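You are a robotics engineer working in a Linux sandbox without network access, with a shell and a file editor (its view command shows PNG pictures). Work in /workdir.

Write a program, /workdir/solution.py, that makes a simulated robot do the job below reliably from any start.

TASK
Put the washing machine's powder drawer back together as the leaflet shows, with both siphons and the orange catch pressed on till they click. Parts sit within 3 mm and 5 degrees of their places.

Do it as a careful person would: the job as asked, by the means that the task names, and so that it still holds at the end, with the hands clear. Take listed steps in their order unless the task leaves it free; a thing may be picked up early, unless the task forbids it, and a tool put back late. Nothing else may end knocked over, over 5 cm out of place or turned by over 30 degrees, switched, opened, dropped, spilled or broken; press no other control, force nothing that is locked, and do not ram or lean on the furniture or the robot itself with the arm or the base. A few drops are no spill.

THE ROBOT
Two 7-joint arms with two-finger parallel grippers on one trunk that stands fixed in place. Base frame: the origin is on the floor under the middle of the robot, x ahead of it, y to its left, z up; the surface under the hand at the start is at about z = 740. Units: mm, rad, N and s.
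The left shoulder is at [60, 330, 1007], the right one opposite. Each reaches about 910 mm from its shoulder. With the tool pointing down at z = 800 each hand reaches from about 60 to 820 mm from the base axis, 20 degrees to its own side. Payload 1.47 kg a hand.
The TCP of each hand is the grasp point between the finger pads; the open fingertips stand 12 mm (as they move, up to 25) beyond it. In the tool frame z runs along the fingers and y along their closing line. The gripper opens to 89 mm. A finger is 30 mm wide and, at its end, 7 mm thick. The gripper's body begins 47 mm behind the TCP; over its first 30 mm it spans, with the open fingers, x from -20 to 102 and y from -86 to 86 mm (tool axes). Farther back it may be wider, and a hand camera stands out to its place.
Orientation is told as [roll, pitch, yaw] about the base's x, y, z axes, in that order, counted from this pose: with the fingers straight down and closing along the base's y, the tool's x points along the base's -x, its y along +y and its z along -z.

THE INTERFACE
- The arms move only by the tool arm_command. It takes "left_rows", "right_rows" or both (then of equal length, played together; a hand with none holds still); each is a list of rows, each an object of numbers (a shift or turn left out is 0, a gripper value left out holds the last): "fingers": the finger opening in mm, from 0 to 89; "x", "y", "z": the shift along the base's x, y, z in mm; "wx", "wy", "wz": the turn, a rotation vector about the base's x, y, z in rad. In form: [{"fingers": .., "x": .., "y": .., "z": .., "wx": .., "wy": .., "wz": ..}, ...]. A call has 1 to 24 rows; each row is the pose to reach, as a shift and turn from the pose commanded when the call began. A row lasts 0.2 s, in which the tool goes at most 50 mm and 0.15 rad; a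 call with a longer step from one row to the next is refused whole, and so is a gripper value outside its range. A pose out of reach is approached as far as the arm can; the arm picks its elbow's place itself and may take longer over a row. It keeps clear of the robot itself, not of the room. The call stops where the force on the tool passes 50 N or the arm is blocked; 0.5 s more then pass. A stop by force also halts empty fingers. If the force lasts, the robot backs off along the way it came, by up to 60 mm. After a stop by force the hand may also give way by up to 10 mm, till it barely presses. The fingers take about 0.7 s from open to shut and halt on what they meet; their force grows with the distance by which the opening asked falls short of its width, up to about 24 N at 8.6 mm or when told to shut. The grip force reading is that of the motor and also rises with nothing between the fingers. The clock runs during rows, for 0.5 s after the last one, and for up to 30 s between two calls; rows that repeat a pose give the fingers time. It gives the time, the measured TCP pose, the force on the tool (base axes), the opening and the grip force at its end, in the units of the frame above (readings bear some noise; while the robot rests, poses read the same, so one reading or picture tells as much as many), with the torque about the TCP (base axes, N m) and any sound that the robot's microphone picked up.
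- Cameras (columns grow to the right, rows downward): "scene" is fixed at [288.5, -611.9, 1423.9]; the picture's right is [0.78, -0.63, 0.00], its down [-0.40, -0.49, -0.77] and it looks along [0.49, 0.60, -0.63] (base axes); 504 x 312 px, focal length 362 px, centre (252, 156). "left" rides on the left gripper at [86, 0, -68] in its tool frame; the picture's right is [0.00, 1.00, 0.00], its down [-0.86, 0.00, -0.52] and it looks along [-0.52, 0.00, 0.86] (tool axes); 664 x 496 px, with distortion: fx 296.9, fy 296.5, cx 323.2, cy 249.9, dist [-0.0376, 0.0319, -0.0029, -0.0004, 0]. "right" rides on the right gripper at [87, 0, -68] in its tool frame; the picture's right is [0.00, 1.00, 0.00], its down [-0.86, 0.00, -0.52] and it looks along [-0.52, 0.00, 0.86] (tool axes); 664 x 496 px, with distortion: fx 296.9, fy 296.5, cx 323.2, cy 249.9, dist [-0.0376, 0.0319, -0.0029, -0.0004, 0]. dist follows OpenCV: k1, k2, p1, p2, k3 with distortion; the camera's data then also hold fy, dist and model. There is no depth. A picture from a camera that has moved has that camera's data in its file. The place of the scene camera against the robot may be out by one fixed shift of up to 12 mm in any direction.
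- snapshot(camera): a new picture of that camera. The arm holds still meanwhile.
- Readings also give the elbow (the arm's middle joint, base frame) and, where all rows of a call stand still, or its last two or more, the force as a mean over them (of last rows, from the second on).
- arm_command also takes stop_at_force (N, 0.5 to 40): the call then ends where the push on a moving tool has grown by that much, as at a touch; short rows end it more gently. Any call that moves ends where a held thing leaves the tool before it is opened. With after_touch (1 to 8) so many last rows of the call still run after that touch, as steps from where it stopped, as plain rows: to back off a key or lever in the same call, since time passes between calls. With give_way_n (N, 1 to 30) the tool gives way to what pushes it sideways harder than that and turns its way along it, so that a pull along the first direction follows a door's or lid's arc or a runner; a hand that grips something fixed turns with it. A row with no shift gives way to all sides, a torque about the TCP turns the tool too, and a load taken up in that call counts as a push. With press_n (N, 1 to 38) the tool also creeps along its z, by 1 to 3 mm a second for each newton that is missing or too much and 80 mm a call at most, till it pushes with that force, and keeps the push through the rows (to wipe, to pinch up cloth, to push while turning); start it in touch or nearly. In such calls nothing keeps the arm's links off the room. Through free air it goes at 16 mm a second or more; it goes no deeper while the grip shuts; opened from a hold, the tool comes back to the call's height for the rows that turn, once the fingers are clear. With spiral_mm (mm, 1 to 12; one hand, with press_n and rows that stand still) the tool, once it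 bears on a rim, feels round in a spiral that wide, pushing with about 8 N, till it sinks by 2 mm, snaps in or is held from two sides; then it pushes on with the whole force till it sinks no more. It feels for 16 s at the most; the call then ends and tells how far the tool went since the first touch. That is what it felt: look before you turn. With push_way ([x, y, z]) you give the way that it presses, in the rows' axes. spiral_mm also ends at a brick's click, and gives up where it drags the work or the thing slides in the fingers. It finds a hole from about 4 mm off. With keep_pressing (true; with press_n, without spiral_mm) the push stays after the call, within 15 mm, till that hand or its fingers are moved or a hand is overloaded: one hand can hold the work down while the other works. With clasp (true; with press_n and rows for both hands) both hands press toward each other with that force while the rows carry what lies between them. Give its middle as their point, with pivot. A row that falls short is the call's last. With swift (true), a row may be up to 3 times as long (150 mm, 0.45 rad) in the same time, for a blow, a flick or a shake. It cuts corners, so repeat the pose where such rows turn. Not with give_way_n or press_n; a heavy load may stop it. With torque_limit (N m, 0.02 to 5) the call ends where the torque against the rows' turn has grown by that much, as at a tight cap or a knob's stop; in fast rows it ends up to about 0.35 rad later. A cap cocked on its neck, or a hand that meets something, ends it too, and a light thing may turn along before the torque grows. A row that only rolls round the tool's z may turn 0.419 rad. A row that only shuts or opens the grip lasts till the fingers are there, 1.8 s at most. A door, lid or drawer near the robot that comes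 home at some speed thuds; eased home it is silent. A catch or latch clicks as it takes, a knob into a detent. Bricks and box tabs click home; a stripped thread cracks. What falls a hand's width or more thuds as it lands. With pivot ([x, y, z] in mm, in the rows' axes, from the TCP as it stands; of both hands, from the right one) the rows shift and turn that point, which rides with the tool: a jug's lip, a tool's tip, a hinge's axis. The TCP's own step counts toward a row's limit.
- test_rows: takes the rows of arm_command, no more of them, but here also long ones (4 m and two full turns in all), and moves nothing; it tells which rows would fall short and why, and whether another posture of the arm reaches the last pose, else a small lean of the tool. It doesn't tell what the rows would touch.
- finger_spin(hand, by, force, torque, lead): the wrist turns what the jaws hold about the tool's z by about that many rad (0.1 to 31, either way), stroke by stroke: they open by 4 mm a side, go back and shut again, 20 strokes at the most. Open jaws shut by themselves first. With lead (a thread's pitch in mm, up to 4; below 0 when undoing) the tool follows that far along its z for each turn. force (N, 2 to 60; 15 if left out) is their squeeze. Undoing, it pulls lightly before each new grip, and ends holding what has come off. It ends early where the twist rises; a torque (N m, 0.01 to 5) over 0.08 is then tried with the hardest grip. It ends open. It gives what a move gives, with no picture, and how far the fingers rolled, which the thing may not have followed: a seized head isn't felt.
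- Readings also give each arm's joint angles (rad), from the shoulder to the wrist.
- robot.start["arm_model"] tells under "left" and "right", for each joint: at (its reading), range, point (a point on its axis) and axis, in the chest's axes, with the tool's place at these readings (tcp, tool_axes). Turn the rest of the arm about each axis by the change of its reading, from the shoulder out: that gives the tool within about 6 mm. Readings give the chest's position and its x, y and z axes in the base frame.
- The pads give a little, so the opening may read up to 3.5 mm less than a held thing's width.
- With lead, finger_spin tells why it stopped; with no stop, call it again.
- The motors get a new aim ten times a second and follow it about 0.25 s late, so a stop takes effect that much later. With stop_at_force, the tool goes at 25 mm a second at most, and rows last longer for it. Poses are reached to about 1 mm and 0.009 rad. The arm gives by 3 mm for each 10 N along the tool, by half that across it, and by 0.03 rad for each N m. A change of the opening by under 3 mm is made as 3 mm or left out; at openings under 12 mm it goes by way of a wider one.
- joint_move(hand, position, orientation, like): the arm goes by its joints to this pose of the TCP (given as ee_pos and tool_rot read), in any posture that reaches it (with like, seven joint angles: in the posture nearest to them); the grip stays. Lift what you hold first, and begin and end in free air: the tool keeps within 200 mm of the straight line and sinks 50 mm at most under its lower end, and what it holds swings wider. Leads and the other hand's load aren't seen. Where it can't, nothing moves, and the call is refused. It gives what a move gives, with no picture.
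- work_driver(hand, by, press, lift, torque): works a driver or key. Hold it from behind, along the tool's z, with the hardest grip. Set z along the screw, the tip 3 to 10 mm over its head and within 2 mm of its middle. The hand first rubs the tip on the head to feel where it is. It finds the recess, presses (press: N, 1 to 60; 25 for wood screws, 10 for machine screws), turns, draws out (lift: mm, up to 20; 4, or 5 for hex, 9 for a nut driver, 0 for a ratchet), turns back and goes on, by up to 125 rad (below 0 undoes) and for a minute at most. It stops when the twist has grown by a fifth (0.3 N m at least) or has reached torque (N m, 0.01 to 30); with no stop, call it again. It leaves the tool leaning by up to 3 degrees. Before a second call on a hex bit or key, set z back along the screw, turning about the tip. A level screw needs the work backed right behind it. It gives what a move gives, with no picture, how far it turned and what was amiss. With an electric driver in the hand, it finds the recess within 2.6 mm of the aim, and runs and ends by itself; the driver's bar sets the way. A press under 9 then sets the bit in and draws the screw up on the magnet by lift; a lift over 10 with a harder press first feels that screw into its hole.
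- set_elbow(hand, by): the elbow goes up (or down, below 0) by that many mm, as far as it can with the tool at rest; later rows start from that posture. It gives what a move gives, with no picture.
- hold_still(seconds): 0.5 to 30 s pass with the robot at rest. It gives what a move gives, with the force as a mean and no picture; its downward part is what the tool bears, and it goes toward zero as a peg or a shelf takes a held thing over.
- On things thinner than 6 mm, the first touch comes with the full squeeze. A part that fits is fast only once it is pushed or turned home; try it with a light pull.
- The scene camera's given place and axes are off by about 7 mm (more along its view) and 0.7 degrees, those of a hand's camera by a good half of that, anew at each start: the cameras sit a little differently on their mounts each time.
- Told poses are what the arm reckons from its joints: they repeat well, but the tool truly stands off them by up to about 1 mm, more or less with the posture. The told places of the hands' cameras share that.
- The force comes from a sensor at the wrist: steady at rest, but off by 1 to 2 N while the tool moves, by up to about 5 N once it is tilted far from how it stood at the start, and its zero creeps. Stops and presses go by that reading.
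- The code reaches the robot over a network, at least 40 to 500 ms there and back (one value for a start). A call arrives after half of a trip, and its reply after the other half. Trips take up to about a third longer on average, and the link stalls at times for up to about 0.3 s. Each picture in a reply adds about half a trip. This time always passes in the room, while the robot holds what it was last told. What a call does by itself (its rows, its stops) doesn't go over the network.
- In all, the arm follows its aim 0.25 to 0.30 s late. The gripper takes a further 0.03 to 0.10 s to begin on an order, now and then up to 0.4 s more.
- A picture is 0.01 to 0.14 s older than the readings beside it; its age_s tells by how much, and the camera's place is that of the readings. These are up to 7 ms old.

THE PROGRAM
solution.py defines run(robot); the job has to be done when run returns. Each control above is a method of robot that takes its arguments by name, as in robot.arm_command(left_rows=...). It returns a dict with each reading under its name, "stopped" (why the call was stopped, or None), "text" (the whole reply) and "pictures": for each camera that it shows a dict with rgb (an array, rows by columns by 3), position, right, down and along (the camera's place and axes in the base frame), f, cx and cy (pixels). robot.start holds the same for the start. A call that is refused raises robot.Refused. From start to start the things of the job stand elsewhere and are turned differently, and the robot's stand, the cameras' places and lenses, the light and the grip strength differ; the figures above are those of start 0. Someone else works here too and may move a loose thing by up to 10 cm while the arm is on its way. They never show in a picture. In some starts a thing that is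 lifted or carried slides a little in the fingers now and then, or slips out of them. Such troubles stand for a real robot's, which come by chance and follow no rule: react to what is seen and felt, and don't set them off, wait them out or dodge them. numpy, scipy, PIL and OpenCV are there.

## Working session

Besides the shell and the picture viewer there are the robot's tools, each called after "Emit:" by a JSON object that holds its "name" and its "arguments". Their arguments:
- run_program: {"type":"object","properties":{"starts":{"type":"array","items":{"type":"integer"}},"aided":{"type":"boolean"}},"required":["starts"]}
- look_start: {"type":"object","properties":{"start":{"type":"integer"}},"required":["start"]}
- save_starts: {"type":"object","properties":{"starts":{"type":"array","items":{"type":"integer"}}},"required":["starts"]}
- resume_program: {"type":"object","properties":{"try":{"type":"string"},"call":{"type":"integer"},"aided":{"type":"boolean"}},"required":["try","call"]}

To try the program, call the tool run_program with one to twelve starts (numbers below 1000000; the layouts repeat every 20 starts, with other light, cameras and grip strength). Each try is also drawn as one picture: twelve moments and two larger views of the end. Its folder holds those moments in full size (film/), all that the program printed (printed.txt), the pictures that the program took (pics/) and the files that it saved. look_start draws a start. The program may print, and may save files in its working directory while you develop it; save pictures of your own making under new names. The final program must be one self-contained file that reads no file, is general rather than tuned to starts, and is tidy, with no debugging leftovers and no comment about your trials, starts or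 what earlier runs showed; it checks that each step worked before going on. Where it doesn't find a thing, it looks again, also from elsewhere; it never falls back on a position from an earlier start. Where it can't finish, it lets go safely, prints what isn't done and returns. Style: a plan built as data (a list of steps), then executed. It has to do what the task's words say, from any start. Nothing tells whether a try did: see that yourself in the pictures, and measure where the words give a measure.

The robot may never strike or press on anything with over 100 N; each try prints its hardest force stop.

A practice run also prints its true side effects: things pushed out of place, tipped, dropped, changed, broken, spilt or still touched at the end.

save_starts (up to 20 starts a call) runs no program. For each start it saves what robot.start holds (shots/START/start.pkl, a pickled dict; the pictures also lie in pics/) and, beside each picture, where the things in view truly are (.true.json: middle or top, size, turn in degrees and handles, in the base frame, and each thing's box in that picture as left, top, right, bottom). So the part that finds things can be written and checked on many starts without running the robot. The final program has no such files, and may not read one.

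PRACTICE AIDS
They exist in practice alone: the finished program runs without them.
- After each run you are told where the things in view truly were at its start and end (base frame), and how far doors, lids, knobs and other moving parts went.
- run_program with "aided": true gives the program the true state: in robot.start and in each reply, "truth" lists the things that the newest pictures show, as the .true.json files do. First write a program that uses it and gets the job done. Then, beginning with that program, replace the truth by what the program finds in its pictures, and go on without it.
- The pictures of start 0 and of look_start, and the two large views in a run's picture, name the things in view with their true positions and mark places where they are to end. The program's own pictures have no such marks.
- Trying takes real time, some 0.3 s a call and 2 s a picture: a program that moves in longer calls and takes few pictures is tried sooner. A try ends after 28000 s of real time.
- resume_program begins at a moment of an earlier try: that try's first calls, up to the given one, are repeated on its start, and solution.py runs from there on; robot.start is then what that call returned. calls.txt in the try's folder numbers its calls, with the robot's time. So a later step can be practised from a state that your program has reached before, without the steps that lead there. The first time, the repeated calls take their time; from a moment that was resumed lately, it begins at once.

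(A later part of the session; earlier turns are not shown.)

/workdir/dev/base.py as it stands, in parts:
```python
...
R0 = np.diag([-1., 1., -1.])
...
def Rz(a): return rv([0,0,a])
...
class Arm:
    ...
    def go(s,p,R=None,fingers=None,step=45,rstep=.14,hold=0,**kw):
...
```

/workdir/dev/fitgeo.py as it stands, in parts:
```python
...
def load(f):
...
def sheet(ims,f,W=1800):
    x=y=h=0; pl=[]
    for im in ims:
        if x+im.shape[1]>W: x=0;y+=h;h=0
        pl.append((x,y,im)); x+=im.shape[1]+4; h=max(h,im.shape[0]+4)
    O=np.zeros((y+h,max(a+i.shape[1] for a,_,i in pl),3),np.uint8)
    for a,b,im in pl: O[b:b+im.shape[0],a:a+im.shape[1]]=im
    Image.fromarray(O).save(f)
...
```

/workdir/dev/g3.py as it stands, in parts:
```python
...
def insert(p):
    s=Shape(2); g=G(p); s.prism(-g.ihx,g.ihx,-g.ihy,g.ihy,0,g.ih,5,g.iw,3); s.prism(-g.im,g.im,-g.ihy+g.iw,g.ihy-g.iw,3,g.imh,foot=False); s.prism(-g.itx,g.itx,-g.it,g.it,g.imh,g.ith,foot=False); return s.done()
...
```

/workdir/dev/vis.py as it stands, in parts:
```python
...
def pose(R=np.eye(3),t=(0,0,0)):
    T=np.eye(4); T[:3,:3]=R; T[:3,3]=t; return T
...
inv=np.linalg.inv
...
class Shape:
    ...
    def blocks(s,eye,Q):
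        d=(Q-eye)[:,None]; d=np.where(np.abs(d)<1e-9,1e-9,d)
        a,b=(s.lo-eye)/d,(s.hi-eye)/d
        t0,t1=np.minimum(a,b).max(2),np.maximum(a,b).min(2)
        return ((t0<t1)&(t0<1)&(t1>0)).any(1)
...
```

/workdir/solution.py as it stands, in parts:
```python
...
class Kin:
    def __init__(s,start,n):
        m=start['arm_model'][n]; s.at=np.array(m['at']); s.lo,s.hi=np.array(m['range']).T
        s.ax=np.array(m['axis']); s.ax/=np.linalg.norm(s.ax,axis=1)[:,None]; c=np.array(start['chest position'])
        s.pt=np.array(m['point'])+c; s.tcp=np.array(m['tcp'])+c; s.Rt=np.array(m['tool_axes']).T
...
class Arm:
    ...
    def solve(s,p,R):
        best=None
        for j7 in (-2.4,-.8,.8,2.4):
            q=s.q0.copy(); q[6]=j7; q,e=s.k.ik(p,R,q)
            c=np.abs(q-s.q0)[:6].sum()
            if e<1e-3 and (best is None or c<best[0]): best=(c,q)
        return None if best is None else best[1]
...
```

View /tmp/a.png

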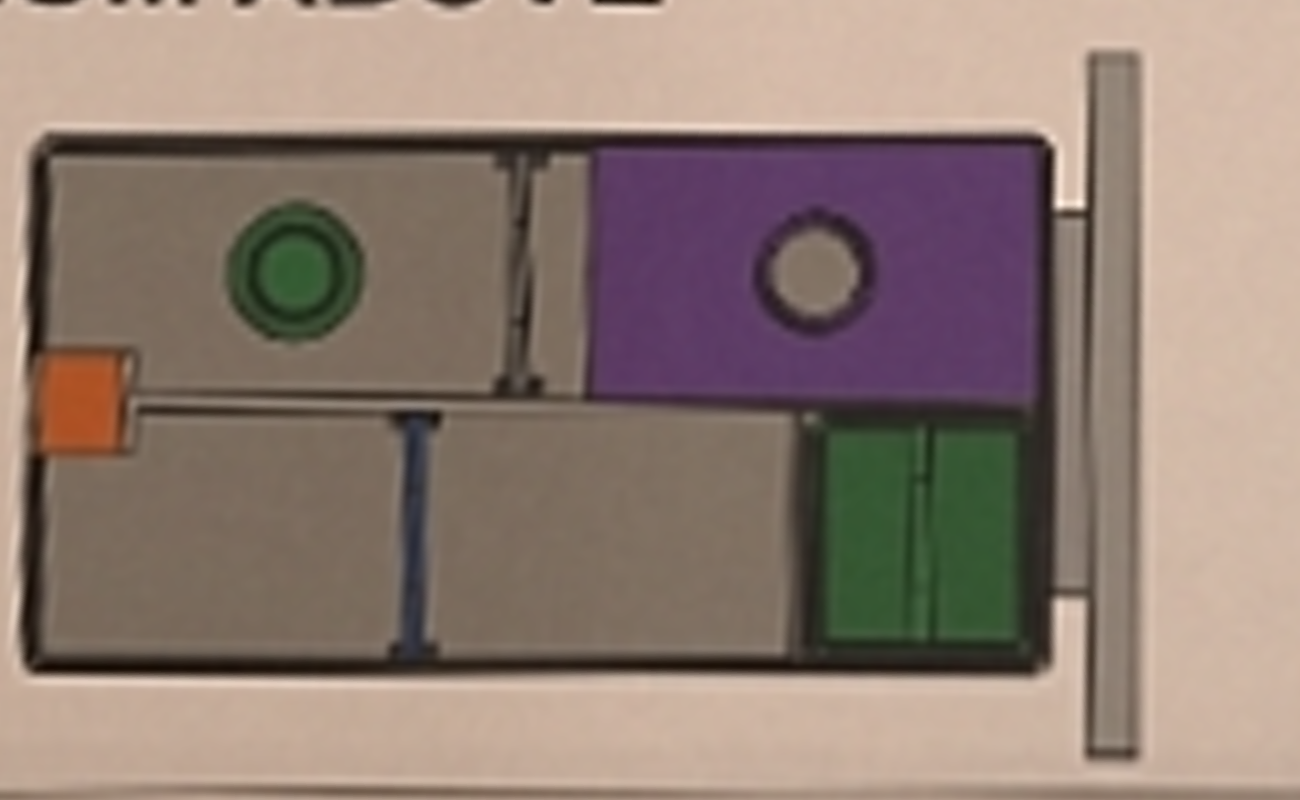

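```bash
cd /workdir; cat > /tmp/t4.py <<'E'
import sys; sys.path.insert(0,'/workdir/dev')
from fitgeo import *
np.set_printoptions(suppress=True,precision=3,linewidth=150)
V=load('runs/005_start4/out.pkl')
for n in('right','left'):
  for k in('tool','cmd'):
    M=[inv(getattr(v,k))@v.T for v in V if v.n==n]
    m=pose(Rot.from_matrix([a[:3,:3] for a in M]).mean().as_matrix(),np.mean([a[:3,3] for a in M],0))
    E=[]
    for v in V:
        if v.n==n:
            T=v.T@inv(m); A=getattr(v,k); E.append(np.r_[T[:3,3]-A[:3,3],1000*Rot.from_matrix(T[:3,:3]@A[:3,:3].T).as_rotvec()])
    print(n,k,m[:3,3],Rot.from_matrix(m[:3,:3]).as_euler('xyz',degrees=True),np.std(E,0),np.abs(E).max(0))
E
python3 /tmp/t4.py
```

```text
right tool [ 86.429   0.041 -66.688] [-31.125   0.015  90.087] [0.271 0.244 0.186 0.574 0.712 0.726] [0.779 0.565 0.489 2.791 1.699 1.756]
right cmd [ 86.429   0.047 -66.589] [-31.147   0.01   90.061] [0.271 0.378 0.269 1.324 1.937 1.959] [0.673 0.933 0.581 3.726 3.44  4.101]
left tool [ 86.619  -0.081 -67.78 ] [-31.141   0.011  90.079] [0.194 0.143 0.211 0.626 0.541 0.664] [0.692 0.545 0.47  3.01  1.364 1.425]
left cmd [ 86.71   -0.001 -67.641] [-31.138   0.026  90.141] [0.232 0.249 0.323 1.789 1.574 1.981] [0.989 0.781 0.628 4.897 3.838 3.784]
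```

```bash
cd /workdir; cat > dev/e3.py <<'E'
def run(robot):
    a=Arm(robot,'right'); l=Arm(robot,'left')
    out=[]
    def snap(a,tag):
        r=robot.snapshot(camera=a.n); out.append((tag,a.n,r['pictures'][a.n],{k:v for k,v in a.last.items() if k!='pictures'},a.p.copy(),a.R.copy()))
    def info(a,tag):
        r=a.last; extra=[x for x in r['text'].split('\n') if not x.startswith(('left_','right_','chest','t:'))]
        print(tag,r['t'],r[a.n+'_ee_pos'],r[a.n+'_ft_force'],r[a.n+'_width'],r[a.n+'_gripper_force'],r['stopped'],extra)
    l.go([400,400,1050])
    a.go([380,-220,850],R0)
    for w in (89,70,50,35,22,12,4,0):
        a.go([380,-220,775],fingers=w,hold=4); snap(a,f'w{w}')
        a.go([380,-220,745],step=1.5,stop_at_force=3); info(a,f'touch {w}')
        a.last=robot.hold_still(seconds=.5); info(a,'   rest')
    a.go([380,-220,860],fingers=20)
    C=np.array([506.3,-13.3,740]); y0=np.radians(-40.3)
    g=C+Rz(y0)@[20,0,0]
    a.go(g+[0,0,110],Rz(y0)@R0)
    a.go(g+[0,0,58],step=15,hold=1); info(a,'down')
    a.go(a.p,fingers=0); info(a,'shut'); snap(a,'wall')
    y1=-np.pi/2; C1=np.array([420,-35,740])
    a.go(C1+Rz(y1)@[20,0,0]+[0,0,58],Rz(y1)@R0,step=10,rstep=.06,hold=1); info(a,'slid')
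    a.go(a.p,fingers=20); a.go(a.p+[0,0,70]); snap(a,'drawer')
    a.go([400,-300,1000])
    pickle.dump(out,open('out.pkl','wb'))
E
cat dev/base.py dev/e3.py > solution.py
```

```text
(no output)
```

Emit:
{"name": "run_program", "arguments": {"starts": [4], "aided": true}}

```text
start 4: the program ran to its end; ended at 63 s after 44 calls; force stops 0; side effects: none; picture: runs/006_start4/film.png
truly, at the start (base frame, mm): powder drawer middle [509.0, -16.0, 769.0], turned -40.0 degrees; liquid gate middle [660.0, 340.0, 775.0], turned -90.0 degrees; lane divider middle [660.0, 270.0, 775.0], turned -90.0 degrees; dosing insert middle [540.0, -295.0, 776.0], turned -90.0 degrees; softener lid middle [645.0, -305.0, 756.0], turned -90.0 degrees; drawer front middle [595.0, -405.0, 780.0], turned -90.0 degrees; softener siphon middle [660.0, 200.0, 763.0], turned -90.0 degrees; bleach siphon middle [560.0, 330.0, 763.0], turned -90.0 degrees; release catch middle [560.0, 230.0, 751.0], turned -90.0 degrees; blue parts tray middle [615.0, 270.0, 749.0], turned -90.0 degrees
truly, at the end (base frame, mm): powder drawer middle [420.0, -40.0, 769.0], turned -90.0 degrees; liquid gate middle [660.0, 340.0, 775.0], turned -90.0 degrees; lane divider middle [660.0, 270.0, 775.0], turned -90.0 degrees; dosing insert middle [540.0, -295.0, 776.0], turned -90.0 degrees; softener lid middle [645.0, -305.0, 756.0], turned -90.0 degrees; drawer front middle [595.0, -405.0, 780.0], turned -90.0 degrees; softener siphon middle [660.0, 200.0, 763.0], turned -90.0 degrees; bleach siphon middle [560.0, 330.0, 763.0], turned -90.0 degrees; release catch middle [560.0, 230.0, 751.0], turned -90.0 degrees; teal parts tray middle [595.0, -340.0, 746.0], turned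 -90.0 degrees; blue parts tray middle [615.0, 270.0, 749.0], turned -90.0 degrees
topped stopped in row 8 (right hand): the force on the tool changed by as much as was asked; the commanded pose now lies on the row's line, as far along as the tool got []
touch 12 36.4 [379.6, -220.4, 765.7] [0.1, -0.3, 0.7] 12.4 0.1 stopped in row 8 (right hand): the force on the tool changed by as much as was asked; the commanded pose now lies on the row's line, as far along as the tool got ["right joints allow a turn about the tool's z of: [5.934, -0.175]", "stopped in row 8 (right hand): the force on the tool changed by as much as was asked; the commanded pose now lies on the row's line, as far along as the tool got"]
   rest 37.5 [380.0, -219.6, 765.8] [0.2, -0.1, 0.0] 12.4 0.0 None []
stopped stopped in row 8 (right hand): the force on the tool changed by as much as was asked; the commanded pose now lies on the row's line, as far along as the tool got []
touch 4 41.6 [380.2, -219.7, 765.2] [0.2, -0.1, 0.2] 4.9 0.0 stopped in row 8 (right hand): the force on the tool changed by as much as was asked; the commanded pose now lies on the row's line, as far along as the tool got ["right joints allow a turn about the tool's z of: [5.934, -0.175]", "stopped in row 8 (right hand): the force on the tool changed by as much as was asked; the commanded pose now lies on the row's line, as far along as the tool got"]
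   rest 42.6 [380.3, -219.6, 765.2] [0.0, -0.2, -0.1] 4.9 0.1 None []
stopped stopped in row 9 (right hand): the force on the tool changed by as much as was asked; the commanded pose now lies on the row's line, as far along as the tool got []
touch 0 46.9 [380.1, -220.0, 765.0] [0.0, -0.1, -0.1] 0.0 21.1 stopped in row 9 (right hand): the force on the tool changed by as much as was asked; the commanded pose now lies on the row's line, as far along as the tool got ["right joints allow a turn about the tool's z of: [5.934, -0.175]", "stopped in row 9 (right hand): the force on the tool changed by as much as was asked; the commanded pose now lies on the row's line, as far along as the tool got"]
   rest 48.0 [380.1, -220.0, 765.0] [0.0, 0.1, 0.2] 0.0 21.5 None []
down 52.8 [521.8, -26.1, 797.9] [-0.4, -0.2, -0.2] 20.0 0.1 None ["right joints allow a turn about the tool's z of: [5.585, -1.745]"]
shut 54.0 [521.7, -26.2, 797.9] [-0.8, 0.0, 0.1] 2.7 24.0 None ["right joints allow a turn about the tool's z of: [5.585, -1.745]"]
slid 58.0 [420.1, -54.8, 797.7] [0.0, 0.1, -0.1] 2.7 23.0 None ["right joints allow a turn about the tool's z of: [4.712, -2.094]"]
```

```bash
cd /workdir; grep -E "rest" runs/006_start4/printed.txt | cut -c1-90; cat runs/006_start4/calls.txt | sed -n 1,12p; python3 - <<'E'
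import pickle,sys
sys.path.insert(0,'dev')
from fitgeo import *
o=pickle.load(open('runs/006_start4/out.pkl','rb'))
sheet([x[2]['rgb'][250:] for x in o[:9]],'/tmp/a.png',2010)
E
```

```text
   rest 10.4 [380.0, -220.0, 752.9] [0.2, 0.0, 0.2] 88.8 0.4 None []
   rest 16.4 [380.2, -219.8, 759.2] [0.1, 0.2, 0.3] 69.9 0.2 None []
   rest 21.9 [379.8, -220.3, 763.1] [-0.2, 0.1, 0.2] 50.5 0.4 None []
   rest 27.2 [379.9, -220.1, 765.0] [-0.4, -0.4, 0.0] 35.1 0.1 None []
   rest 32.4 [380.1, -220.1, 765.7] [-0.4, 0.1, 0.0] 22.4 0.0 None []
   rest 37.5 [380.0, -219.6, 765.8] [0.2, -0.1, 0.0] 12.4 0.0 None []
   rest 42.6 [380.3, -219.6, 765.2] [0.0, -0.2, -0.1] 4.9 0.1 None []
   rest 48.0 [380.1, -220.0, 765.0] [0.0, 0.1, 0.2] 0.0 21.5 None []
1 1.4 s arm_command
2 3.3 s arm_command
3 5.1 s arm_command
4 5.2 s snapshot
5 9.3 s arm_command
6 10.4 s hold_still
7 12.0 s arm_command
8 12.1 s snapshot
9 15.3 s arm_command
10 16.4 s hold_still
11 18.0 s arm_command
12 18.1 s snapshot
```

View /tmp/a.png

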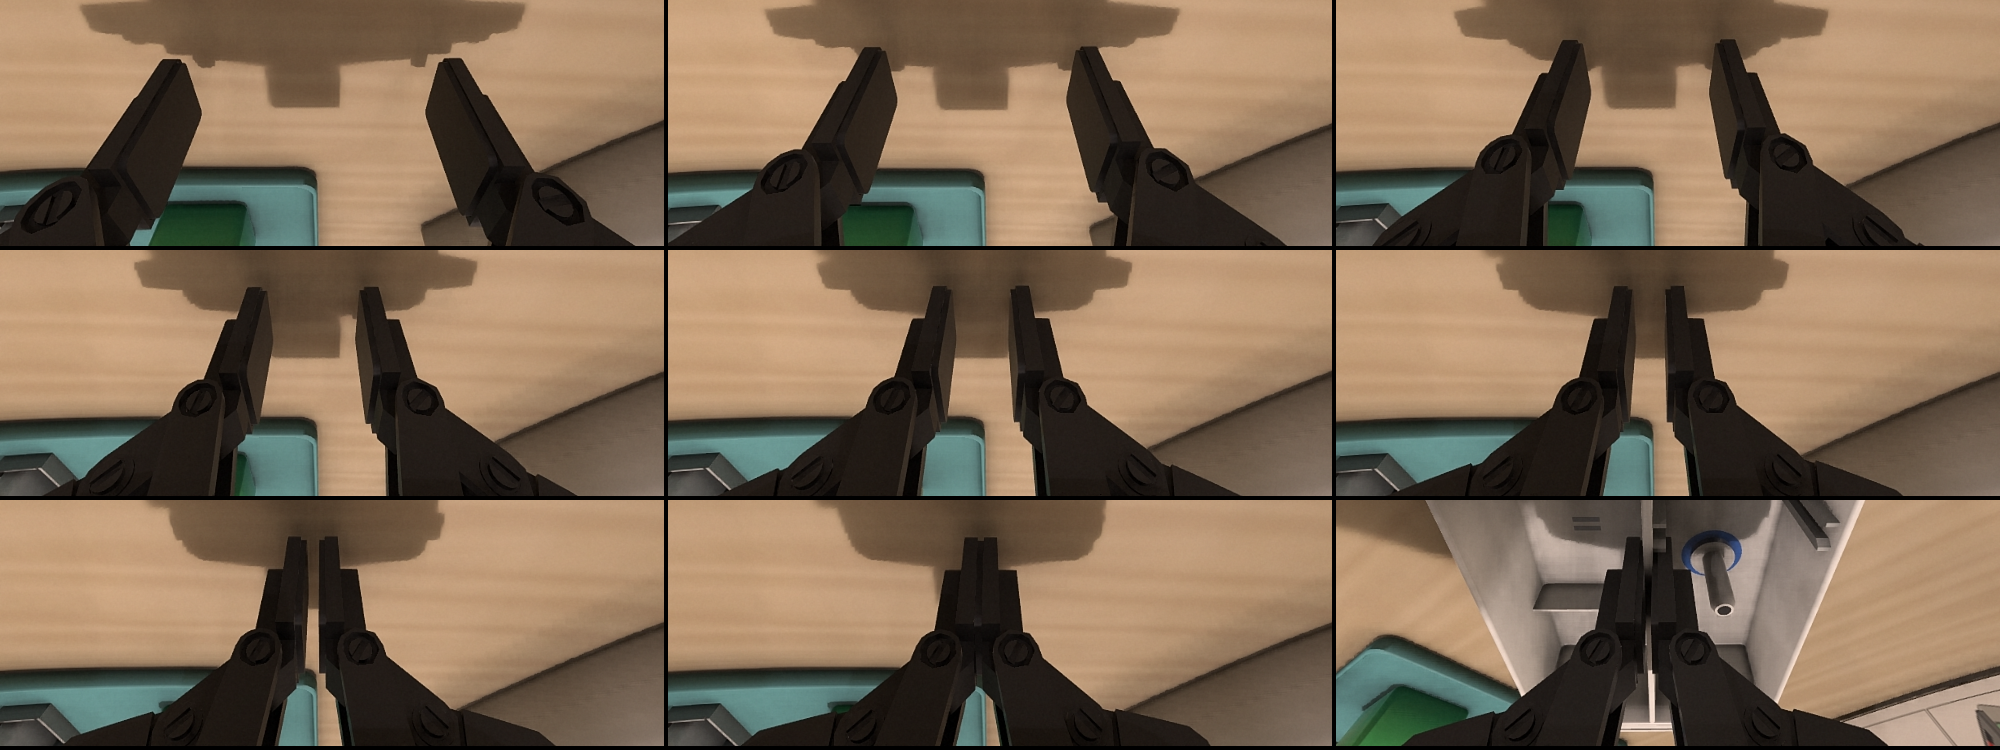

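```bash
mkdir -p /workdir/src; cd /workdir; cat > src/10_geometry.py <<'E'
from dataclasses import dataclass, field

import cv2
import numpy as np
from scipy.spatial.transform import Rotation

# ---------------------------------------------------------------- rigid poses (4 x 4, mm)

TABLE_Z = 740.0
inv = np.linalg.inv
norm = np.linalg.norm


def pose(at=(0, 0, 0), turn=(0, 0, 0)):
    T = np.eye(4)
    T[:3, :3] = Rotation.from_rotvec(turn).as_matrix()
    T[:3, 3] = at
    return T


def shift(x=0.0, y=0.0, z=0.0):
    return pose((x, y, z))


def spin(angle, axis=2):
    return pose(turn=np.eye(3)[axis] * angle)


def apply(T, points):
    return np.asarray(points) @ T[:3, :3].T + T[:3, 3]


def turn_of(T):
    return Rotation.from_matrix(T[:3, :3]).as_rotvec()


def yaw_of(T):
    return np.arctan2(T[1, 0] - T[0, 1], T[0, 0] + T[1, 1])


def lean_of(T):
    return np.arccos(np.clip(T[2, 2], -1, 1))


def wrap(angle):
    return (angle + np.pi) % (2 * np.pi) - np.pi


DOWN = spin(np.pi, 1)  # the tool pointing straight down

# ---------------------------------------------------------------- shapes


class Shape:
    """A rigid thing as boxes, which hide and collide, and points along its edges, which are seen."""

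    def __init__(self, step):
        self.step, self.rows, self.boxes = step, [], []

    def count(self, length):
        n = int(length / self.step + 0.63)
        return (np.arange(n) + 0.5) / max(n, 1)

    def edge(self, points, face_a, face_b, smooth=False):
        faces = [np.broadcast_to(f, points.shape) for f in (face_a, face_b)]
        self.rows.append(np.hstack([points, *faces, np.full((len(points), 1), smooth)]))

    def loop(self, x0, x1, y0, y1, z, r=0.0, up=1, out=1):
        """A level rectangle with corners of radius r."""
        hubs = np.array([[x1 - r, y1 - r, z], [x0 + r, y1 - r, z], [x0 + r, y0 + r, z], [x1 - r, y0 + r, z]])
        for k in range(4):
            arc = heading((k + self.count(r * np.pi / 2)) * np.pi / 2)
            self.edge(hubs[k] + r * arc, (0, 0, up), arc * out)
            side, run = heading((k + 1) * np.pi / 2), hubs[(k + 1) % 4] - hubs[k]
            self.edge(hubs[k] + r * side + self.count(norm(run))[:, None] * run, (0, 0, up), side * out)
        return hubs

    def ring(self, x, y, r, z):
        self.loop(x - r, x + r, y - r, y + r, z, r)
        return self

    def block(self, x0, x1, y0, y1, z0, z1, r=0.0, wall=0.0, foot=True):
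        """An upright prism; with a wall thickness, an open tub."""
        hubs = self.loop(x0, x1, y0, y1, z1, r)
        if foot:
            self.loop(x0, x1, y0, y1, z0, r, up=-1)
        facets = 8 if r else 1
        drop = self.count(z1 - z0)[:, None] * (0, 0, z0 - z1)
        for k in range(4 * facets):
            a, mid, b = heading((k + np.array([0, 0.5, 1])) * np.pi / 2 / facets)
            self.edge(hubs[k // facets] + r * mid + drop, a, b, r > 0)
        if wall:
            self.loop(x0 + wall, x1 - wall, y0 + wall, y1 - wall, z1, max(r - wall, 0), out=-1)
            xa, xb, ya, yb = x0 + 0.3 * r, x1 - 0.3 * r, y0 + 0.3 * r, y1 - 0.3 * r
            self.boxes += [(x0, x0 + wall, ya, yb, z0, z1), (x1 - wall, x1, ya, yb, z0, z1),
                           (xa, xb, y0, y0 + wall, z0, z1), (xa, xb, y1 - wall, y1, z0, z1),
                           (xa, xb, ya, yb, z0, z0 + wall)]
        else:
            insets = ((0.03, 0.76), (0.3, 0.3), (0.76, 0.03)) if r else ((0, 0),)
            self.boxes += [(x0 + a * r, x1 - a * r, y0 + b * r, y1 - b * r, z0, z1) for a, b in insets]
        return self

    def rod(self, x, y, r, z0, z1, foot=True):
        return self.block(x - r, x + r, y - r, y + r, z0, z1, r, foot=foot)

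    def finish(self):
        """Drops the edges that lie inside the thing or flush between two of its blocks."""
        self.lo, self.hi = np.array(self.boxes, float).reshape(-1, 3, 2).transpose(2, 0, 1)
        rows = np.vstack(self.rows)
        P, a, b, smooth = rows[:, :3], rows[:, 3:6], rows[:, 6:9], rows[:, 9] > 0
        past_a, past_b, past_both = (self.distance(P + 0.3 * d) <= 0 for d in (a - b, b - a, a + b))
        real = np.where(past_both, past_a != past_b, past_a == past_b)
        outward = np.where((past_both & past_a)[:, None], b - a, np.where((past_both & past_b)[:, None], a - b, a + b))
        along = np.cross(a, b)
        self.points, self.face_a, self.face_b, self.smooth = P[real], a[real], b[real], smooth[real]
        self.lifted = (P + 0.25 * outward)[real]
        self.along = (along / norm(along, axis=1, keepdims=True))[real]
        self.middle = (self.lo.min(0) + self.hi.max(0)) / 2
        return self

    def distance(self, points):
        return box_distance(self.lo, self.hi, points)

    def visible(self, eye):
        """Indices of the edge points that show from the eye."""
        ray = eye - self.points
        a, b = (ray * self.face_a).sum(1) > 0, (ray * self.face_b).sum(1) > 0
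        index = np.flatnonzero(np.where(self.smooth, a != b, a | b))
        return index[~boxes_hide(self.lo, self.hi, eye, self.lifted[index])]


def heading(angle):
    return np.stack([np.cos(angle), np.sin(angle), np.zeros_like(angle)], -1)


def box_distance(lo, hi, points):
    """Distance of each point from the nearest box, below 0 inside one."""
    gap = np.maximum(lo - points[:, None], points[:, None] - hi)
    return (norm(np.maximum(gap, 0), axis=2) + np.minimum(gap.max(2), 0)).min(1)


def boxes_hide(lo, hi, eye, points):
    ray = (points - eye)[:, None]
    ray = np.where(np.abs(ray) < 1e-9, 1e-9, ray)
    a, b = (lo - eye) / ray, (hi - eye) / ray
    enter, leave = np.minimum(a, b).max(2), np.maximum(a, b).min(2)
    return ((enter < leave) & (enter < 1) & (leave > 0)).any(1)


LANE_Y = 31.75


def drawer_shape():
    s = Shape(4).block(-124.8, 124.8, -64.75, 64.75, 0, 49.7, r=5, wall=2.5, foot=False)
    s.block(-99, 122.3, -1.4, 1.4, 2.5, 49.8, foot=False)
    s.boxes.append((63, 66, -62, -1.4, 0, 25))
    s.step = 2.5
    s.block(-124.9, -99, -11.9, 11.9, 44.8, 49.8, foot=False)
    s.loop(-115.85, -108.15, -5.85, 5.85, 58.1)
    s.boxes.append((-116, -108, -6, 6, 49.8, 58))
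    s.block(124.8, 129.1, -29.8, 29.8, 8, 49.8, foot=False).block(129.2, 133.3, -40, 40, 8, 47.3)
    for x, side in ((-5, 1), (-30, -1)):
        for lane_edge in ((1.4, 6.1), (57.5, 62.25)):
            for x0, x1 in ((2.5, 5.8), (-5.8, -2.5)):
                s.block(x + x0, x + x1, *sorted(np.multiply(lane_edge, side)), 2.5, 42.3, foot=False)
    for x in (-60, 40):
        s.step = 3
        s.ring(x, LANE_Y, 15, 4).rod(x, LANE_Y, 11.5, 2.5, 8, foot=False)
        s.step = 1.5
        s.rod(x, LANE_Y, 4.05, 8, 40.1, foot=False).ring(x, LANE_Y, 2.9, 40.1)
    return s.finish()


def plate_shape():
    return Shape(1.5).block(-2, 2, -29.5, 29.5, 0, 44).block(-1.9, 1.9, -11.4, 11.4, 44, 61.4, foot=False).finish()


def siphon_shape():
    return Shape(1.5).rod(0, 0, 10.5, 0, 33.3).rod(0, 0, 10.5, 33.3, 37.3, foot=False).finish()


def insert_shape():
    s = Shape(2).block(-27.35, 27.35, -29.25, 29.25, 0, 39.7, r=5, wall=2.4)
    return s.block(-1.9, 1.9, -26.85, 26.85, 2.4, 39.7, foot=False).block(-2, 2, -12.4, 12.4, 39.7, 63.2, foot=False).finish()


def lid_shape():
    s = Shape(2).block(-54.85, 54.85, -31.35, 31.35, 8, 10.9).rod(0, 0, 14.5, 10.9, 24)
    s.boxes.append((-52, 52, -29, 29, 0, 8))
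    return s.finish()


def catch_shape():
    return Shape(1.2).block(-9.95, 9.95, -11.95, 11.95, 0, 13.5).finish()


def front_shape():
    s = Shape(2.5).block(-1.7, 10, -84.6, 84.6, 1, 70.6, r=2).block(-10.3, -1.7, -46, 46, 48.6, 53.4)
    return s.block(-10.3, -1.7, -46, -31, 5.3, 48.6).block(-10.3, -1.7, 31, 46, 5.3, 48.6).finish()


def tip_depth(opening):
    """How far the fingertips stand beyond the TCP."""
    return np.interp(opening, (0, 12, 22, 35, 50, 70, 89), (24.5, 25.2, 25.2, 24.4, 22.5, 18.6, 12.3))


def hand_boxes(opening):
    """The gripper, its camera and the wrist in the tool frame."""
    tip, y = tip_depth(opening), opening / 2
    finger = [(15, y, y + 7.5, tip - 18, tip), (15, y, y + 12.5, tip - 40, tip - 18),
              (19, y - 1, y + 23, tip - 56, tip - 37), (19, min(y, 10), y + 42, -60, tip - 54)]
    boxes = [(-x, x, *sorted((side * y0, side * y1)), z0, z1) for x, y0, y1, z0, z1 in finger for side in (-1, 1)]
    boxes += [(-38, 38, -86, 86, -110, -47), (-50, 50, -60, 60, -290, -110)]
    return np.array(boxes, float).reshape(-1, 3, 2).transpose(2, 0, 1)


CAMERA_BOX = np.array([[[30.0, -24, -130]], [[112, 24, -47]]])

E
cat > src/20_vision.py <<'E'
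# ---------------------------------------------------------------- pictures and edge fitting


class View:
    """One picture of a hand camera, with what may hide things in it."""

    def __init__(self, picture, hand):
        self.hand, self.rgb, self.screens = hand, picture["rgb"], []
        self.told = pose(picture["position"], Rotation.from_matrix(
            np.array([picture["right"], picture["down"], picture["along"]]).T).as_rotvec())
        self.camera = self.told @ hand.mount_error
        self.focal = np.array([picture["f"], picture.get("fy", picture["f"])])
        self.centre = np.array([picture["cx"], picture["cy"]])
        self.dist = np.array(picture.get("dist", np.zeros(5)), float)
        self.size = np.array(self.rgb.shape[1::-1])
        self.image = cv2.GaussianBlur(self.rgb.astype(np.float32), (0, 0), 0.6)

    def pixels(self, C):
        """Projects points given in the camera's frame."""
        xy = C[:, :2] / np.maximum(C[:, 2:], 1e-3)
        x, y = xy.T
        k1, k2, p1, p2, k3 = self.dist
        r = np.minimum(x * x + y * y, 3)
        skew = np.c_[2 * p1 * x * y + p2 * (r + 2 * x * x), 2 * p2 * x * y + p1 * (r + 2 * y * y)]
        return (xy * (1 + r * (k1 + r * (k2 + r * k3)))[:, None] + skew) * self.focal + self.centre

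    def on_plane(self, uv, z):
        """Where the rays through these pixels meet the level plane at height z."""
        xy = cv2.undistortPoints(((np.reshape(uv, (-1, 1, 2)) - self.centre) / self.focal), np.eye(3), self.dist)
        rays = np.c_[xy[:, 0], np.ones(len(xy))] @ self.camera[:3, :3].T
        return self.camera[:3, 3] + rays * ((z - self.camera[2, 3]) / np.minimum(rays[:, 2:], -1e-3))

    def shows(self, points, screens=()):
        """Which points of the base frame lie in the picture with nothing before them."""
        C = apply(inv(self.camera), points)
        uv = self.pixels(C)
        shown = (C[:, 2] > 25) & (uv > 5).all(1) & (uv < self.size - 6).all(1)
        for T, lo, hi in (*self.screens, *screens):
            back = inv(T)
            shown[shown] = ~boxes_hide(lo, hi, apply(back, self.camera[:3, 3]), apply(back, points[shown]))
        return shown

    def nearest_edges(self, uv, normal, reach):
        """Distance along each normal to the likeliest edge in the picture, and that edge's weight."""
        span = int(2.5 * reach + 2)
        steps = np.arange(-span, span + 0.1, 0.5)
        line = uv[:, None] + steps[:, None] * normal[:, None]
        aside = normal[:, None, ::-1] * (1.2, -1.2)
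        colours = sum(sample(self.image, line + k * aside) for k in (-1, 0, 1)) / 3
        slope = norm(colours[:, 2:] - colours[:, :-2], axis=2)
        before, at, after = slope[:, :-2], slope[:, 1:-1], slope[:, 2:]
        peak = (at > before) & (at >= after)
        offset = steps[2:-2] + peak * 0.25 * (before - after) / np.minimum(before - 2 * at + after, -1e-6)
        merit = peak * np.minimum(at, 25) * np.exp(-0.5 * (offset / reach) ** 2)
        best = np.arange(len(uv)), merit.argmax(1)
        return offset[best], np.clip((at[best] - 2) / 7, 0, 1) * (merit[best] > 0.3)


def sample(image, uv):
    uv = uv.astype(np.float32)
    return cv2.remap(image, uv[..., 0], uv[..., 1], cv2.INTER_CUBIC, borderMode=cv2.BORDER_REPLICATE)


def match_edges(view, shape, T, reach, screens):
    """For the shape's edge points that show: pixels to the picture's edge, weight, pixels per mm, place."""
    M = inv(view.camera) @ T
    index = shape.visible(inv(M)[:3, 3])
    index = index[view.shows(apply(T, shape.lifted[index]), screens)]
    C = apply(M, shape.points[index])
    uv = view.pixels(C)
    tangent = view.pixels(C + shape.along[index] @ M[:3, :3].T) - uv
    length = norm(tangent, axis=1)
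    keep = length * C[:, 2] > 0.25 * view.focal[0]
    if not keep.any():
        return np.zeros(0), np.zeros(0), np.zeros((0, 3)), np.zeros((0, 3))
    C, uv, normal = C[keep], uv[keep], tangent[keep, ::-1] * (1, -1) / length[keep, None]
    offset, weight = view.nearest_edges(uv, normal, reach)
    gain = np.stack([((view.pixels(C + 0.1 * axis) - uv) * normal).sum(1) * 10 for axis in np.eye(3)], 1)
    return offset, weight, gain, C


def twist_rows(gain, points):
    return np.hstack([gain, np.cross(points, gain)])


def robust_step(J, offset, weight, reach, stiffness, strain):
    """One least-squares step that gives little say to edges far off, against springs of a prior."""
    step = np.zeros(J.shape[1])
    for _ in range(3):
        w = weight / (1 + ((offset - J @ step) / (0.45 * reach)) ** 2)
        H = J.T @ (J * w[:, None]) + stiffness
        step = np.linalg.solve(H, J.T @ (w * offset) - stiffness @ strain)
    return step


EDGE_NOISE = 1.0  # px; generous, as neighbouring edge points err together
COARSE, FINE = (5, 4, 3, 2, 1.5, 1, 1), (2, 1.5, 1, 0.8)


def fit(shape, T, views, frame, slack, reaches=COARSE, screens=()):
    """Moves a shape onto the pictures' edges, along and about the axes of frame as far as slack allows.

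    Returns its pose and the share of its edge points that then lie on an edge."""
    stiffness, strain = np.diag((EDGE_NOISE / np.asarray(slack, float)) ** 2), np.zeros(6)
    for reach in reaches:
        rows, offsets, weights = [], [], []
        for view in views:
            offset, weight, gain, C = match_edges(view, shape, T, reach, screens)
            K = inv(frame) @ view.camera
            rows.append(twist_rows(gain @ K[:3, :3].T, apply(K, C)))
            offsets.append(offset)
            weights.append(weight)
        J, offset, weight = np.vstack(rows), np.concatenate(offsets), np.concatenate(weights)
        if len(offset) < 20:
            return T, 0.0
        step = robust_step(J, offset, weight, reach, stiffness, strain)
        T, strain = frame @ pose(step[:3], step[3:]) @ inv(frame) @ T, strain + step
    return T, float(np.mean(np.sqrt(weight) * np.exp(-0.5 * ((offset - J @ step) / 0.6) ** 2)))


def calibrate(hand, shape, T, views, screens=()):
    """Finds how the hand's camera truly sits on its mount, from several views of one standing shape."""
    slack = np.array([4, 4, 4, 0.01, 0.01, 0.01, 20, 20, 0.5, 0.001, 0.001, 0.2])
    stiffness, strain = np.diag((EDGE_NOISE / slack) ** 2), np.zeros(12)
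    seen = [fit(shape, T, [v], T, (6, 6, 5, 0.01, 0.01, 0.05), (6, 6, *COARSE), screens) for v in views]
    marks = apply(shift(*shape.middle), np.vstack([np.eye(3), -np.eye(3)]) * (100, 60, 25))
    wanted = [(v, apply(inv(v.camera) @ S, marks)) for v, (S, score) in zip(views, seen) if score > 0.3]
    for reach in (None, None, None, *FINE):
        rows, offsets, weights = [], [], []
        for view, target in wanted:
            K = inv(T) @ view.camera
            if reach:
                offset, weight, gain, C = match_edges(view, shape, T, reach, screens)
            else:
                C = np.repeat(apply(inv(K), marks), 3, axis=0)
                gain = np.tile(np.diag([10.0, 10, 5]), (len(marks), 1))
                offset, weight = (gain * (np.repeat(target, 3, axis=0) - C)).sum(1), np.ones(len(C))
            rows.append(np.hstack([-twist_rows(gain, C), twist_rows(gain @ K[:3, :3].T, apply(K, C))]))
            offsets.append(offset)
            weights.append(weight)
        if len(wanted) < 3:
            return T, 0.0
        J, offset, weight = np.vstack(rows), np.concatenate(offsets), np.concatenate(weights)
        step = robust_step(J, offset, weight, reach or 50, stiffness, strain)
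        T, strain = T @ pose(step[6:9], step[9:]), strain + step
        hand.mount_error = hand.mount_error @ pose(step[:3], step[3:6])
        for view in views:
            view.camera = view.told @ hand.mount_error
    return T, float(np.mean(np.sqrt(weight) * np.exp(-0.5 * ((offset - J @ step) / 0.6) ** 2)))


E
cat > src/30_hand.py <<'E'
# ---------------------------------------------------------------- the hands


class Trouble(Exception):
    """A step did not go as it should."""


class Hand:
    """One arm with its gripper and camera."""

    def __init__(self, robot, name):
        self.robot, self.name, self.side = robot, name, 1 if name == "left" else -1
        self.reading, self.mount_error = robot.start, np.eye(4)
        self.T = self.read_pose()
        self.yaw = yaw_of(self.T @ DOWN)
        self.mounts = [inv(self.T) @ View(robot.start["pictures"][name], self).told]
        model = robot.start["arm_model"][name]
        joints = np.array(model["point"]) + robot.start["chest position"]
        self.shoulder = joints[0]
        self.upper_arm, self.forearm = norm(joints[3] - joints[0]), norm(joints[5] - joints[3])
        wrist = apply(inv(self.T), joints[5])
        self.wrist_back, self.wrist_aside = -wrist[2], norm(wrist[:2])

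    def read(self, what):
        return self.reading[f"{self.name}_{what}"]

    def read_pose(self):
        return pose(self.read("ee_pos"), Rotation.from_euler("xyz", self.read("tool_rot")).as_rotvec()) @ DOWN

    @property
    def opening(self):
        return self.read("width")

    @property
    def mount(self):
        """The camera's told place in the tool frame, as a mean over all pictures."""
        turn = Rotation.from_matrix([m[:3, :3] for m in self.mounts]).mean().as_rotvec()
        return pose(np.mean([m[:3, 3] for m in self.mounts], 0), turn)

    def wrist(self, T):
        behind = T[:3, 3] - self.wrist_back * T[:3, 2]
        inward = self.shoulder - behind
        inward -= T[:3, 2] * (inward @ T[:3, 2])
        return behind + self.wrist_aside * inward / norm(inward)

    def spare_reach(self, T):
        return self.upper_arm + self.forearm - norm(self.wrist(T) - self.shoulder)

    def wrist_roll(self, T):
        """The last joint's angle at this pose with the elbow up: 0 mid-range, +-pi at its stops."""
        x, y = (T[:3, 3] - 0.5 * self.wrist_back * T[:3, 2] - self.shoulder)[:2]
        return wrap(yaw_of(T @ DOWN) - np.arctan2(y, x) - np.pi)

    def unwrapped_yaw(self, T):
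        x, y = (T[:3, 3] - 0.5 * self.wrist_back * T[:3, 2] - self.shoulder)[:2]
        return np.arctan2(y, x) + self.wrist_roll(T) + self.side * np.pi

    def path(self, target, step, turn_step, yaw=None):
        """Poses along the straight way to the target, turning the way round that the wrist allows."""
        yaw = self.unwrapped_yaw(target) if yaw is None else yaw
        lean_from, lean_to = turn_of(self.T @ DOWN @ spin(-self.yaw)), turn_of(target @ DOWN @ spin(-yaw))
        turn = np.hypot(yaw - self.yaw, norm(lean_to - lean_from))
        way = target[:3, 3] - self.T[:3, 3]
        n = int(max(norm(way) / step, turn / turn_step)) + 1
        stages = [(t, self.yaw + t * (yaw - self.yaw)) for t in np.arange(1, n + 1) / n]
        return [(pose(self.T[:3, 3] + t * way, lean_from + t * (lean_to - lean_from)) @ spin(y) @ DOWN, y)
                for t, y in stages]

    def command(self, rows, **options):
        self.reading = self.robot.arm_command(**{f"{self.name}_rows": rows}, **options)
        return self.reading

    def move(self, target, fingers=None, step=40.0, turn_step=0.13, rest=0, **options):
        """Goes straight to the target. Returns why it stopped short, or None."""
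        near = abs(wrap(yaw_of(target @ DOWN) - self.yaw)) < 0.2
        path = self.path(target, step, turn_step, self.yaw + wrap(yaw_of(target @ DOWN) - self.yaw) if near else None)
        path += [path[-1]] * rest
        while path:
            leg, path = path[:21], path[21:]
            rows = [dict(zip(("x", "y", "z", "wx", "wy", "wz"),
                             map(float, (*(T[:3, 3] - self.T[:3, 3]), *turn_of(T @ inv(self.T)))))) for T, _ in leg]
            if fingers is not None:
                rows[0]["fingers"] = float(fingers)
            reply = self.command(rows, **options)
            stop = reply["stopped"] or ("out of reach" if "out of reach" in reply["text"] else None)
            if stop or "press_n" in options:
                self.T = self.read_pose()
                self.yaw = min((y for _, y in leg), key=lambda y: abs(wrap(y - yaw_of(self.T @ DOWN))))
                self.yaw += wrap(yaw_of(self.T @ DOWN) - self.yaw)
                return stop
            self.T, self.yaw = leg[-1]
        return None

    def go(self, target, **options):
        stop = self.move(target, **options)
        if stop:
            raise Trouble(f"the {self.name} hand stopped: {stop}")

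    def grip(self, opening):
        self.command([{"fingers": float(opening)}])

    def screen(self):
        lo, hi = hand_boxes(self.opening)
        return self.T, lo - 0.7, hi + 0.7

    def look(self):
        """Takes a picture; the camera's told place also gives the tool's pose more finely than its reading."""
        view = View(self.robot.snapshot(camera=self.name)["pictures"][self.name], self)
        self.mounts.append(inv(self.read_pose()) @ view.told)
        self.T = view.told @ inv(self.mount)
        self.yaw += wrap(yaw_of(self.T @ DOWN) - self.yaw)
        view.tool = self.T
        view.screens.append(self.screen())
        return view

    def aimed(self, spot, distance, yaw, slant):
        """The tool's pose whose camera looks at a spot along yaw, slant rad off straight down."""
        mount = self.mount
        T = spin(yaw) @ spin(np.arcsin(-mount[0, 2]) - slant, 1) @ DOWN
        camera = T @ mount
        T[:3, 3] = np.asarray(spot) - distance * camera[:3, 2] - camera[:3, 3]
        return T


E
cat > dev/e4.py <<'E'
import pickle
def run(robot):
    L,R=Hand(robot,'left'),Hand(robot,'right'); out=[]
    for h in(L,R):
        T=h.T.copy(); T[2,3]=1110; h.go(T)
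    for h in(L,R):
        for k,(x,y,sl) in enumerate(((610,210,.25),(430,210,.25))):
            st=h.move(h.aimed((x,y*h.side,740),460,np.pi,sl),rest=1); v=h.look(); v.hand=h.name; del v.image; out.append(v.__dict__)
            print(h.name,st,h.T[:3,3].round(),round(h.spare_reach(h.T)),round(h.wrist_roll(h.T),2),h.read('joint angles'),h.read('elbow'))
    pickle.dump((out,robot.snapshot(camera='scene')['truth']),open('out.pkl','wb'))
E
cat src/10_geometry.py src/20_vision.py src/30_hand.py dev/e4.py > solution.py; python3 -c "
import solution as s
for f in (s.drawer_shape,s.plate_shape,s.siphon_shape,s.insert_shape,s.lid_shape,s.catch_shape,s.front_shape): x=f(); print(len(x.points),len(x.lo))"
```

```text
3382 31
338 2
912 6
958 7
672 5
192 1
1504 6
```

Emit:
{"name": "run_program", "arguments": {"starts": [8,1], "aided": true}}

```text
start 8: the program ran to its end; ended at 20 s after 13 calls; force stops 0; side effects: none; picture: runs/007_start8/film.png
truly, at the start (base frame, mm): powder drawer middle [736.0, -2.0, 769.0], turned 166.0 degrees; liquid gate middle [590.0, -390.0, 775.0], turned 90.0 degrees; lane divider middle [590.0, -320.0, 775.0], turned 90.0 degrees; dosing insert middle [706.0, 268.0, 776.0], turned 94.0 degrees; softener lid middle [600.0, 270.0, 756.0], turned 94.0 degrees; drawer front middle [643.0, 374.0, 780.0], turned 94.0 degrees; softener siphon middle [590.0, -250.0, 763.0], turned 90.0 degrees; bleach siphon middle [690.0, -380.0, 763.0], turned 90.0 degrees; release catch middle [727.0, -355.0, 751.0], turned 170.0 degrees; drawer leaflet middle [391.0, -11.0, 873.0], turned 92.0 degrees; blue parts tray middle [635.0, -320.0, 749.0], turned 90.0 degrees; yellow t-shirt middle [367.0, 406.0, 776.0], its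 own corners (two of the hem, then the upper outer ends) [[446.0, 410.0, 745.0], [374.0, 402.0, 745.0], [318.0, 504.0, 745.0], [422.0, 329.0, 745.0]], the middle of its top edge [283.0, 429.0, 749.0], 21% lying open
truly, at the end (base frame, mm): powder drawer middle [736.0, -2.0, 769.0], turned 166.0 degrees; liquid gate middle [590.0, -390.0, 775.0], turned 90.0 degrees; lane divider middle [590.0, -320.0, 775.0], turned 90.0 degrees; dosing insert middle [706.0, 268.0, 776.0], turned 94.0 degrees; softener lid middle [600.0, 270.0, 756.0], turned 94.0 degrees; drawer front middle [643.0, 374.0, 780.0], turned 94.0 degrees; softener siphon middle [590.0, -250.0, 763.0], turned 90.0 degrees; bleach siphon middle [690.0, -380.0, 763.0], turned 90.0 degrees; release catch middle [727.0, -355.0, 751.0], turned 170.0 degrees; drawer leaflet middle [391.0, -11.0, 873.0], turned 92.0 degrees; yellow t-shirt middle [367.0, 406.0, 776.0], its own corners (two of the hem, then the upper outer ends) [[446.0, 410.0, 745.0], [374.0, 402.0, 745.0], [318.0, 504.0, 745.0], [422.0, 329.0, 745.0]], the middle of its top edge [283.0, 429.0, 749.0], 21% lying open; blue parts tray middle [635.0, -320.0, 749.0], turned 90.0 degrees; teal parts tray middle [648.0, 309.0, 746.0], turned 94.0 degrees; small washing tub middle [370.0, 415.0, 785.0], turned 90.0 degrees
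left None [ 660.  212. 1096.] 91 0.2 [0.466, 0.243, -0.295, 1.473, 0.019, 1.147, 0.182] [173.1, 289.9, 1279.0]
left None [ 481.  209. 1095.] 225 0.3 [0.599, -0.374, -0.225, 2.121, -0.211, 1.117, 0.442] [18.0, 372.9, 1298.9]
right None [ 660. -210. 1096.] 90 -0.21 [0.887, 0.319, -0.82, 1.464, 0.216, 1.166, 0.07] [169.0, -257.1, 1274.1]
right None [ 480. -210. 1097.] 223 -0.3 [1.084, -0.459, -0.602, 2.101, -0.428, 1.187, 0.613] [42.8, -425.1, 1288.9]

start 1: the program ran to its end; ended at 20 s after 12 calls; force stops 0; side effects: none; picture: runs/007_start1/film.png
truly, at the start (base frame, mm): powder drawer middle [580.0, -81.0, 769.0], turned 17.0 degrees; liquid gate middle [654.0, 336.0, 775.0], turned -84.0 degrees; lane divider middle [661.0, 267.0, 775.0], turned -84.0 degrees; dosing insert middle [540.0, -345.0, 776.0], turned -90.0 degrees; softener lid middle [645.0, -355.0, 756.0], turned -90.0 degrees; drawer front middle [595.0, -455.0, 780.0], turned -90.0 degrees; softener siphon middle [668.0, 197.0, 763.0], turned -84.0 degrees; bleach siphon middle [556.0, 316.0, 763.0], turned -84.0 degrees; release catch middle [538.0, 244.0, 751.0], turned -155.0 degrees
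truly, at the end (base frame, mm): powder drawer middle [580.0, -81.0, 769.0], turned 17.0 degrees; liquid gate middle [654.0, 336.0, 775.0], turned -84.0 degrees; lane divider middle [661.0, 267.0, 775.0], turned -84.0 degrees; dosing insert middle [540.0, -345.0, 776.0], turned -90.0 degrees; softener lid middle [645.0, -355.0, 756.0], turned -90.0 degrees; drawer front middle [595.0, -455.0, 780.0], turned -90.0 degrees; softener siphon middle [668.0, 197.0, 763.0], turned -84.0 degrees; bleach siphon middle [556.0, 316.0, 763.0], turned -84.0 degrees; release catch middle [538.0, 244.0, 751.0], turned -155.0 degrees; teal parts tray middle [595.0, -390.0, 746.0], turned -90.0 degrees; blue parts tray middle [617.0, 262.0, 749.0], turned -84.0 degrees
left out of reach [ 466.  454. 1104.] 186 -2.19 [-2.84, -1.679, 0.391, 1.798, 1.592, 2.723, 3.061] [349.1, 261.0, 1024.2]
left out of reach [ 467.  455. 1103.] 185 -2.19 [-2.841, -1.677, 0.394, 1.794, 1.595, 2.721, 3.063] [349.1, 261.0, 1024.2]
right None [ 660. -210. 1097.] 89 -0.21 [0.466, 0.25, -0.291, 1.457, 0.014, 1.161, 0.194] [175.1, -289.0, 1278.1]
right None [ 480. -211. 1096.] 226 -0.3 [0.585, -0.379, -0.216, 2.126, -0.206, 1.114, 0.433] [15.0, -373.0, 1298.0]
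```

```bash
cd /workdir; python3 - <<'E'
import pickle
for i in range(20):
    d=pickle.load(open(f'shots/{i}/start.pkl','rb'))
    print(i,[int(x) for x in d['left_ee_pos']],[round(x,1) for x in d['left_joint angles']],[int(x) for x in d['left_elbow']],'|',[round(x,1) for x in d['right_joint angles']])
E
```

```text
0 [490, 359, 1007] [1.3, -0.5, -1.2, 2.1, -0.4, 1.3, -2.9] [74, 449, 1279] | [0.8, -0.3, -0.2, 2.0, -0.1, 1.4, -2.5]
1 [337, 618, 996] [-0.5, -0.3, -0.3, 2.2, -0.1, 1.2, 2.4] [30, 329, 1303] | [0.8, -0.3, -0.2, 2.0, -0.1, 1.5, -2.5]
2 [419, 195, 1043] [1.2, -0.4, -0.7, 2.1, -0.3, 1.4, -2.5] [60, 426, 1289] | [1.4, -0.5, -0.8, 2.1, -0.4, 1.5, -2.4]
3 [385, 256, 1064] [0.6, -0.5, -0.3, 2.2, -0.1, 1.4, -2.8] [-15, 399, 1286] | [0.8, -0.3, -0.2, 2.1, -0.1, 1.4, -2.5]
4 [470, 241, 1031] [1.3, -0.4, -0.9, 2.1, -0.3, 1.3, -2.7] [80, 415, 1292] | [0.9, -0.3, -0.2, 2.0, -0.1, 1.4, -2.5]
5 [467, 371, 1033] [-0.6, -0.3, 0.4, 2.1, 0.1, 1.3, 2.9] [47, 296, 1302] | [0.6, -0.2, 0.1, 1.9, 0.0, 1.4, -2.4]
6 [473, 246, 1009] [1.5, -0.5, -1.1, 2.1, -0.5, 1.3, -2.5] [103, 458, 1272] | [1.4, -0.5, -0.9, 2.2, -0.4, 1.4, -2.4]
7 [395, 240, 1051] [1.3, -0.7, -0.8, 2.2, -0.5, 1.5, -2.4] [56, 495, 1254] | [0.4, -0.1, 0.1, 2.0, 0.0, 1.2, -2.6]
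8 [385, 72, 1059] [0.8, -0.2, -0.1, 2.0, -0.0, 1.4, -2.4] [54, 344, 1303] | [1.1, -0.5, -0.8, 2.2, -0.4, 1.4, -2.7]
9 [400, 231, 1052] [1.4, -0.7, -0.8, 2.2, -0.5, 1.5, -2.4] [75, 503, 1249] | [-0.1, 0.0, 0.7, 1.9, -0.0, 1.3, -2.5]
10 [432, 164, 1001] [0.7, -0.2, -0.2, 2.2, -0.1, 1.2, -2.7] [52, 351, 1303] | [1.4, -0.5, -0.8, 2.1, -0.4, 1.4, -2.4]
11 [389, 248, 1072] [1.4, -0.8, -0.8, 2.1, -0.5, 1.6, -2.3] [71, 518, 1236] | [0.5, -0.1, -0.0, 2.0, 0.0, 1.2, -2.6]
12 [406, 221, 1053] [1.4, -0.7, -0.8, 2.2, -0.5, 1.5, -2.4] [78, 491, 1256] | [0.8, -0.2, -0.1, 2.0, -0.0, 1.4, -2.5]
13 [459, 656, 1092] [-0.5, 0.1, -0.3, 1.5, 0.0, 1.5, 2.4] [137, 382, 1289] | [1.6, -0.8, -1.0, 2.2, -0.7, 1.5, -2.3]
14 [466, 311, 1021] [1.3, -0.5, -1.0, 2.1, -0.5, 1.4, -2.7] [67, 461, 1273] | [0.9, -0.3, -0.2, 2.0, -0.1, 1.4, -2.5]
15 [324, 630, 1019] [-1.0, -0.3, 0.1, 2.2, 0.0, 1.2, 2.3] [51, 305, 1303] | [1.1, -0.4, -0.4, 2.1, -0.1, 1.4, -2.4]
16 [438, 305, 1055] [1.2, -0.6, -0.8, 2.1, -0.4, 1.5, -2.7] [44, 468, 1270] | [1.5, -0.3, -0.9, 2.1, -0.3, 1.2, -2.5]
17 [326, 628, 1090] [-1.0, -0.3, 0.1, 2.0, 0.0, 1.4, 2.3] [51, 305, 1302] | [0.7, -0.1, -0.2, 2.0, -0.0, 1.3, -2.6]
18 [389, 248, 1072] [0.6, -0.5, -0.3, 2.2, -0.1, 1.4, -2.8] [-8, 395, 1289] | [0.8, -0.3, -0.2, 2.1, -0.1, 1.4, -2.5]
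19 [331, 624, 1024] [-1.0, -0.3, 0.1, 2.1, 0.0, 1.3, 2.3] [51, 304, 1303] | [1.0, -0.2, -0.5, 2.0, -0.1, 1.4, -2.6]
```

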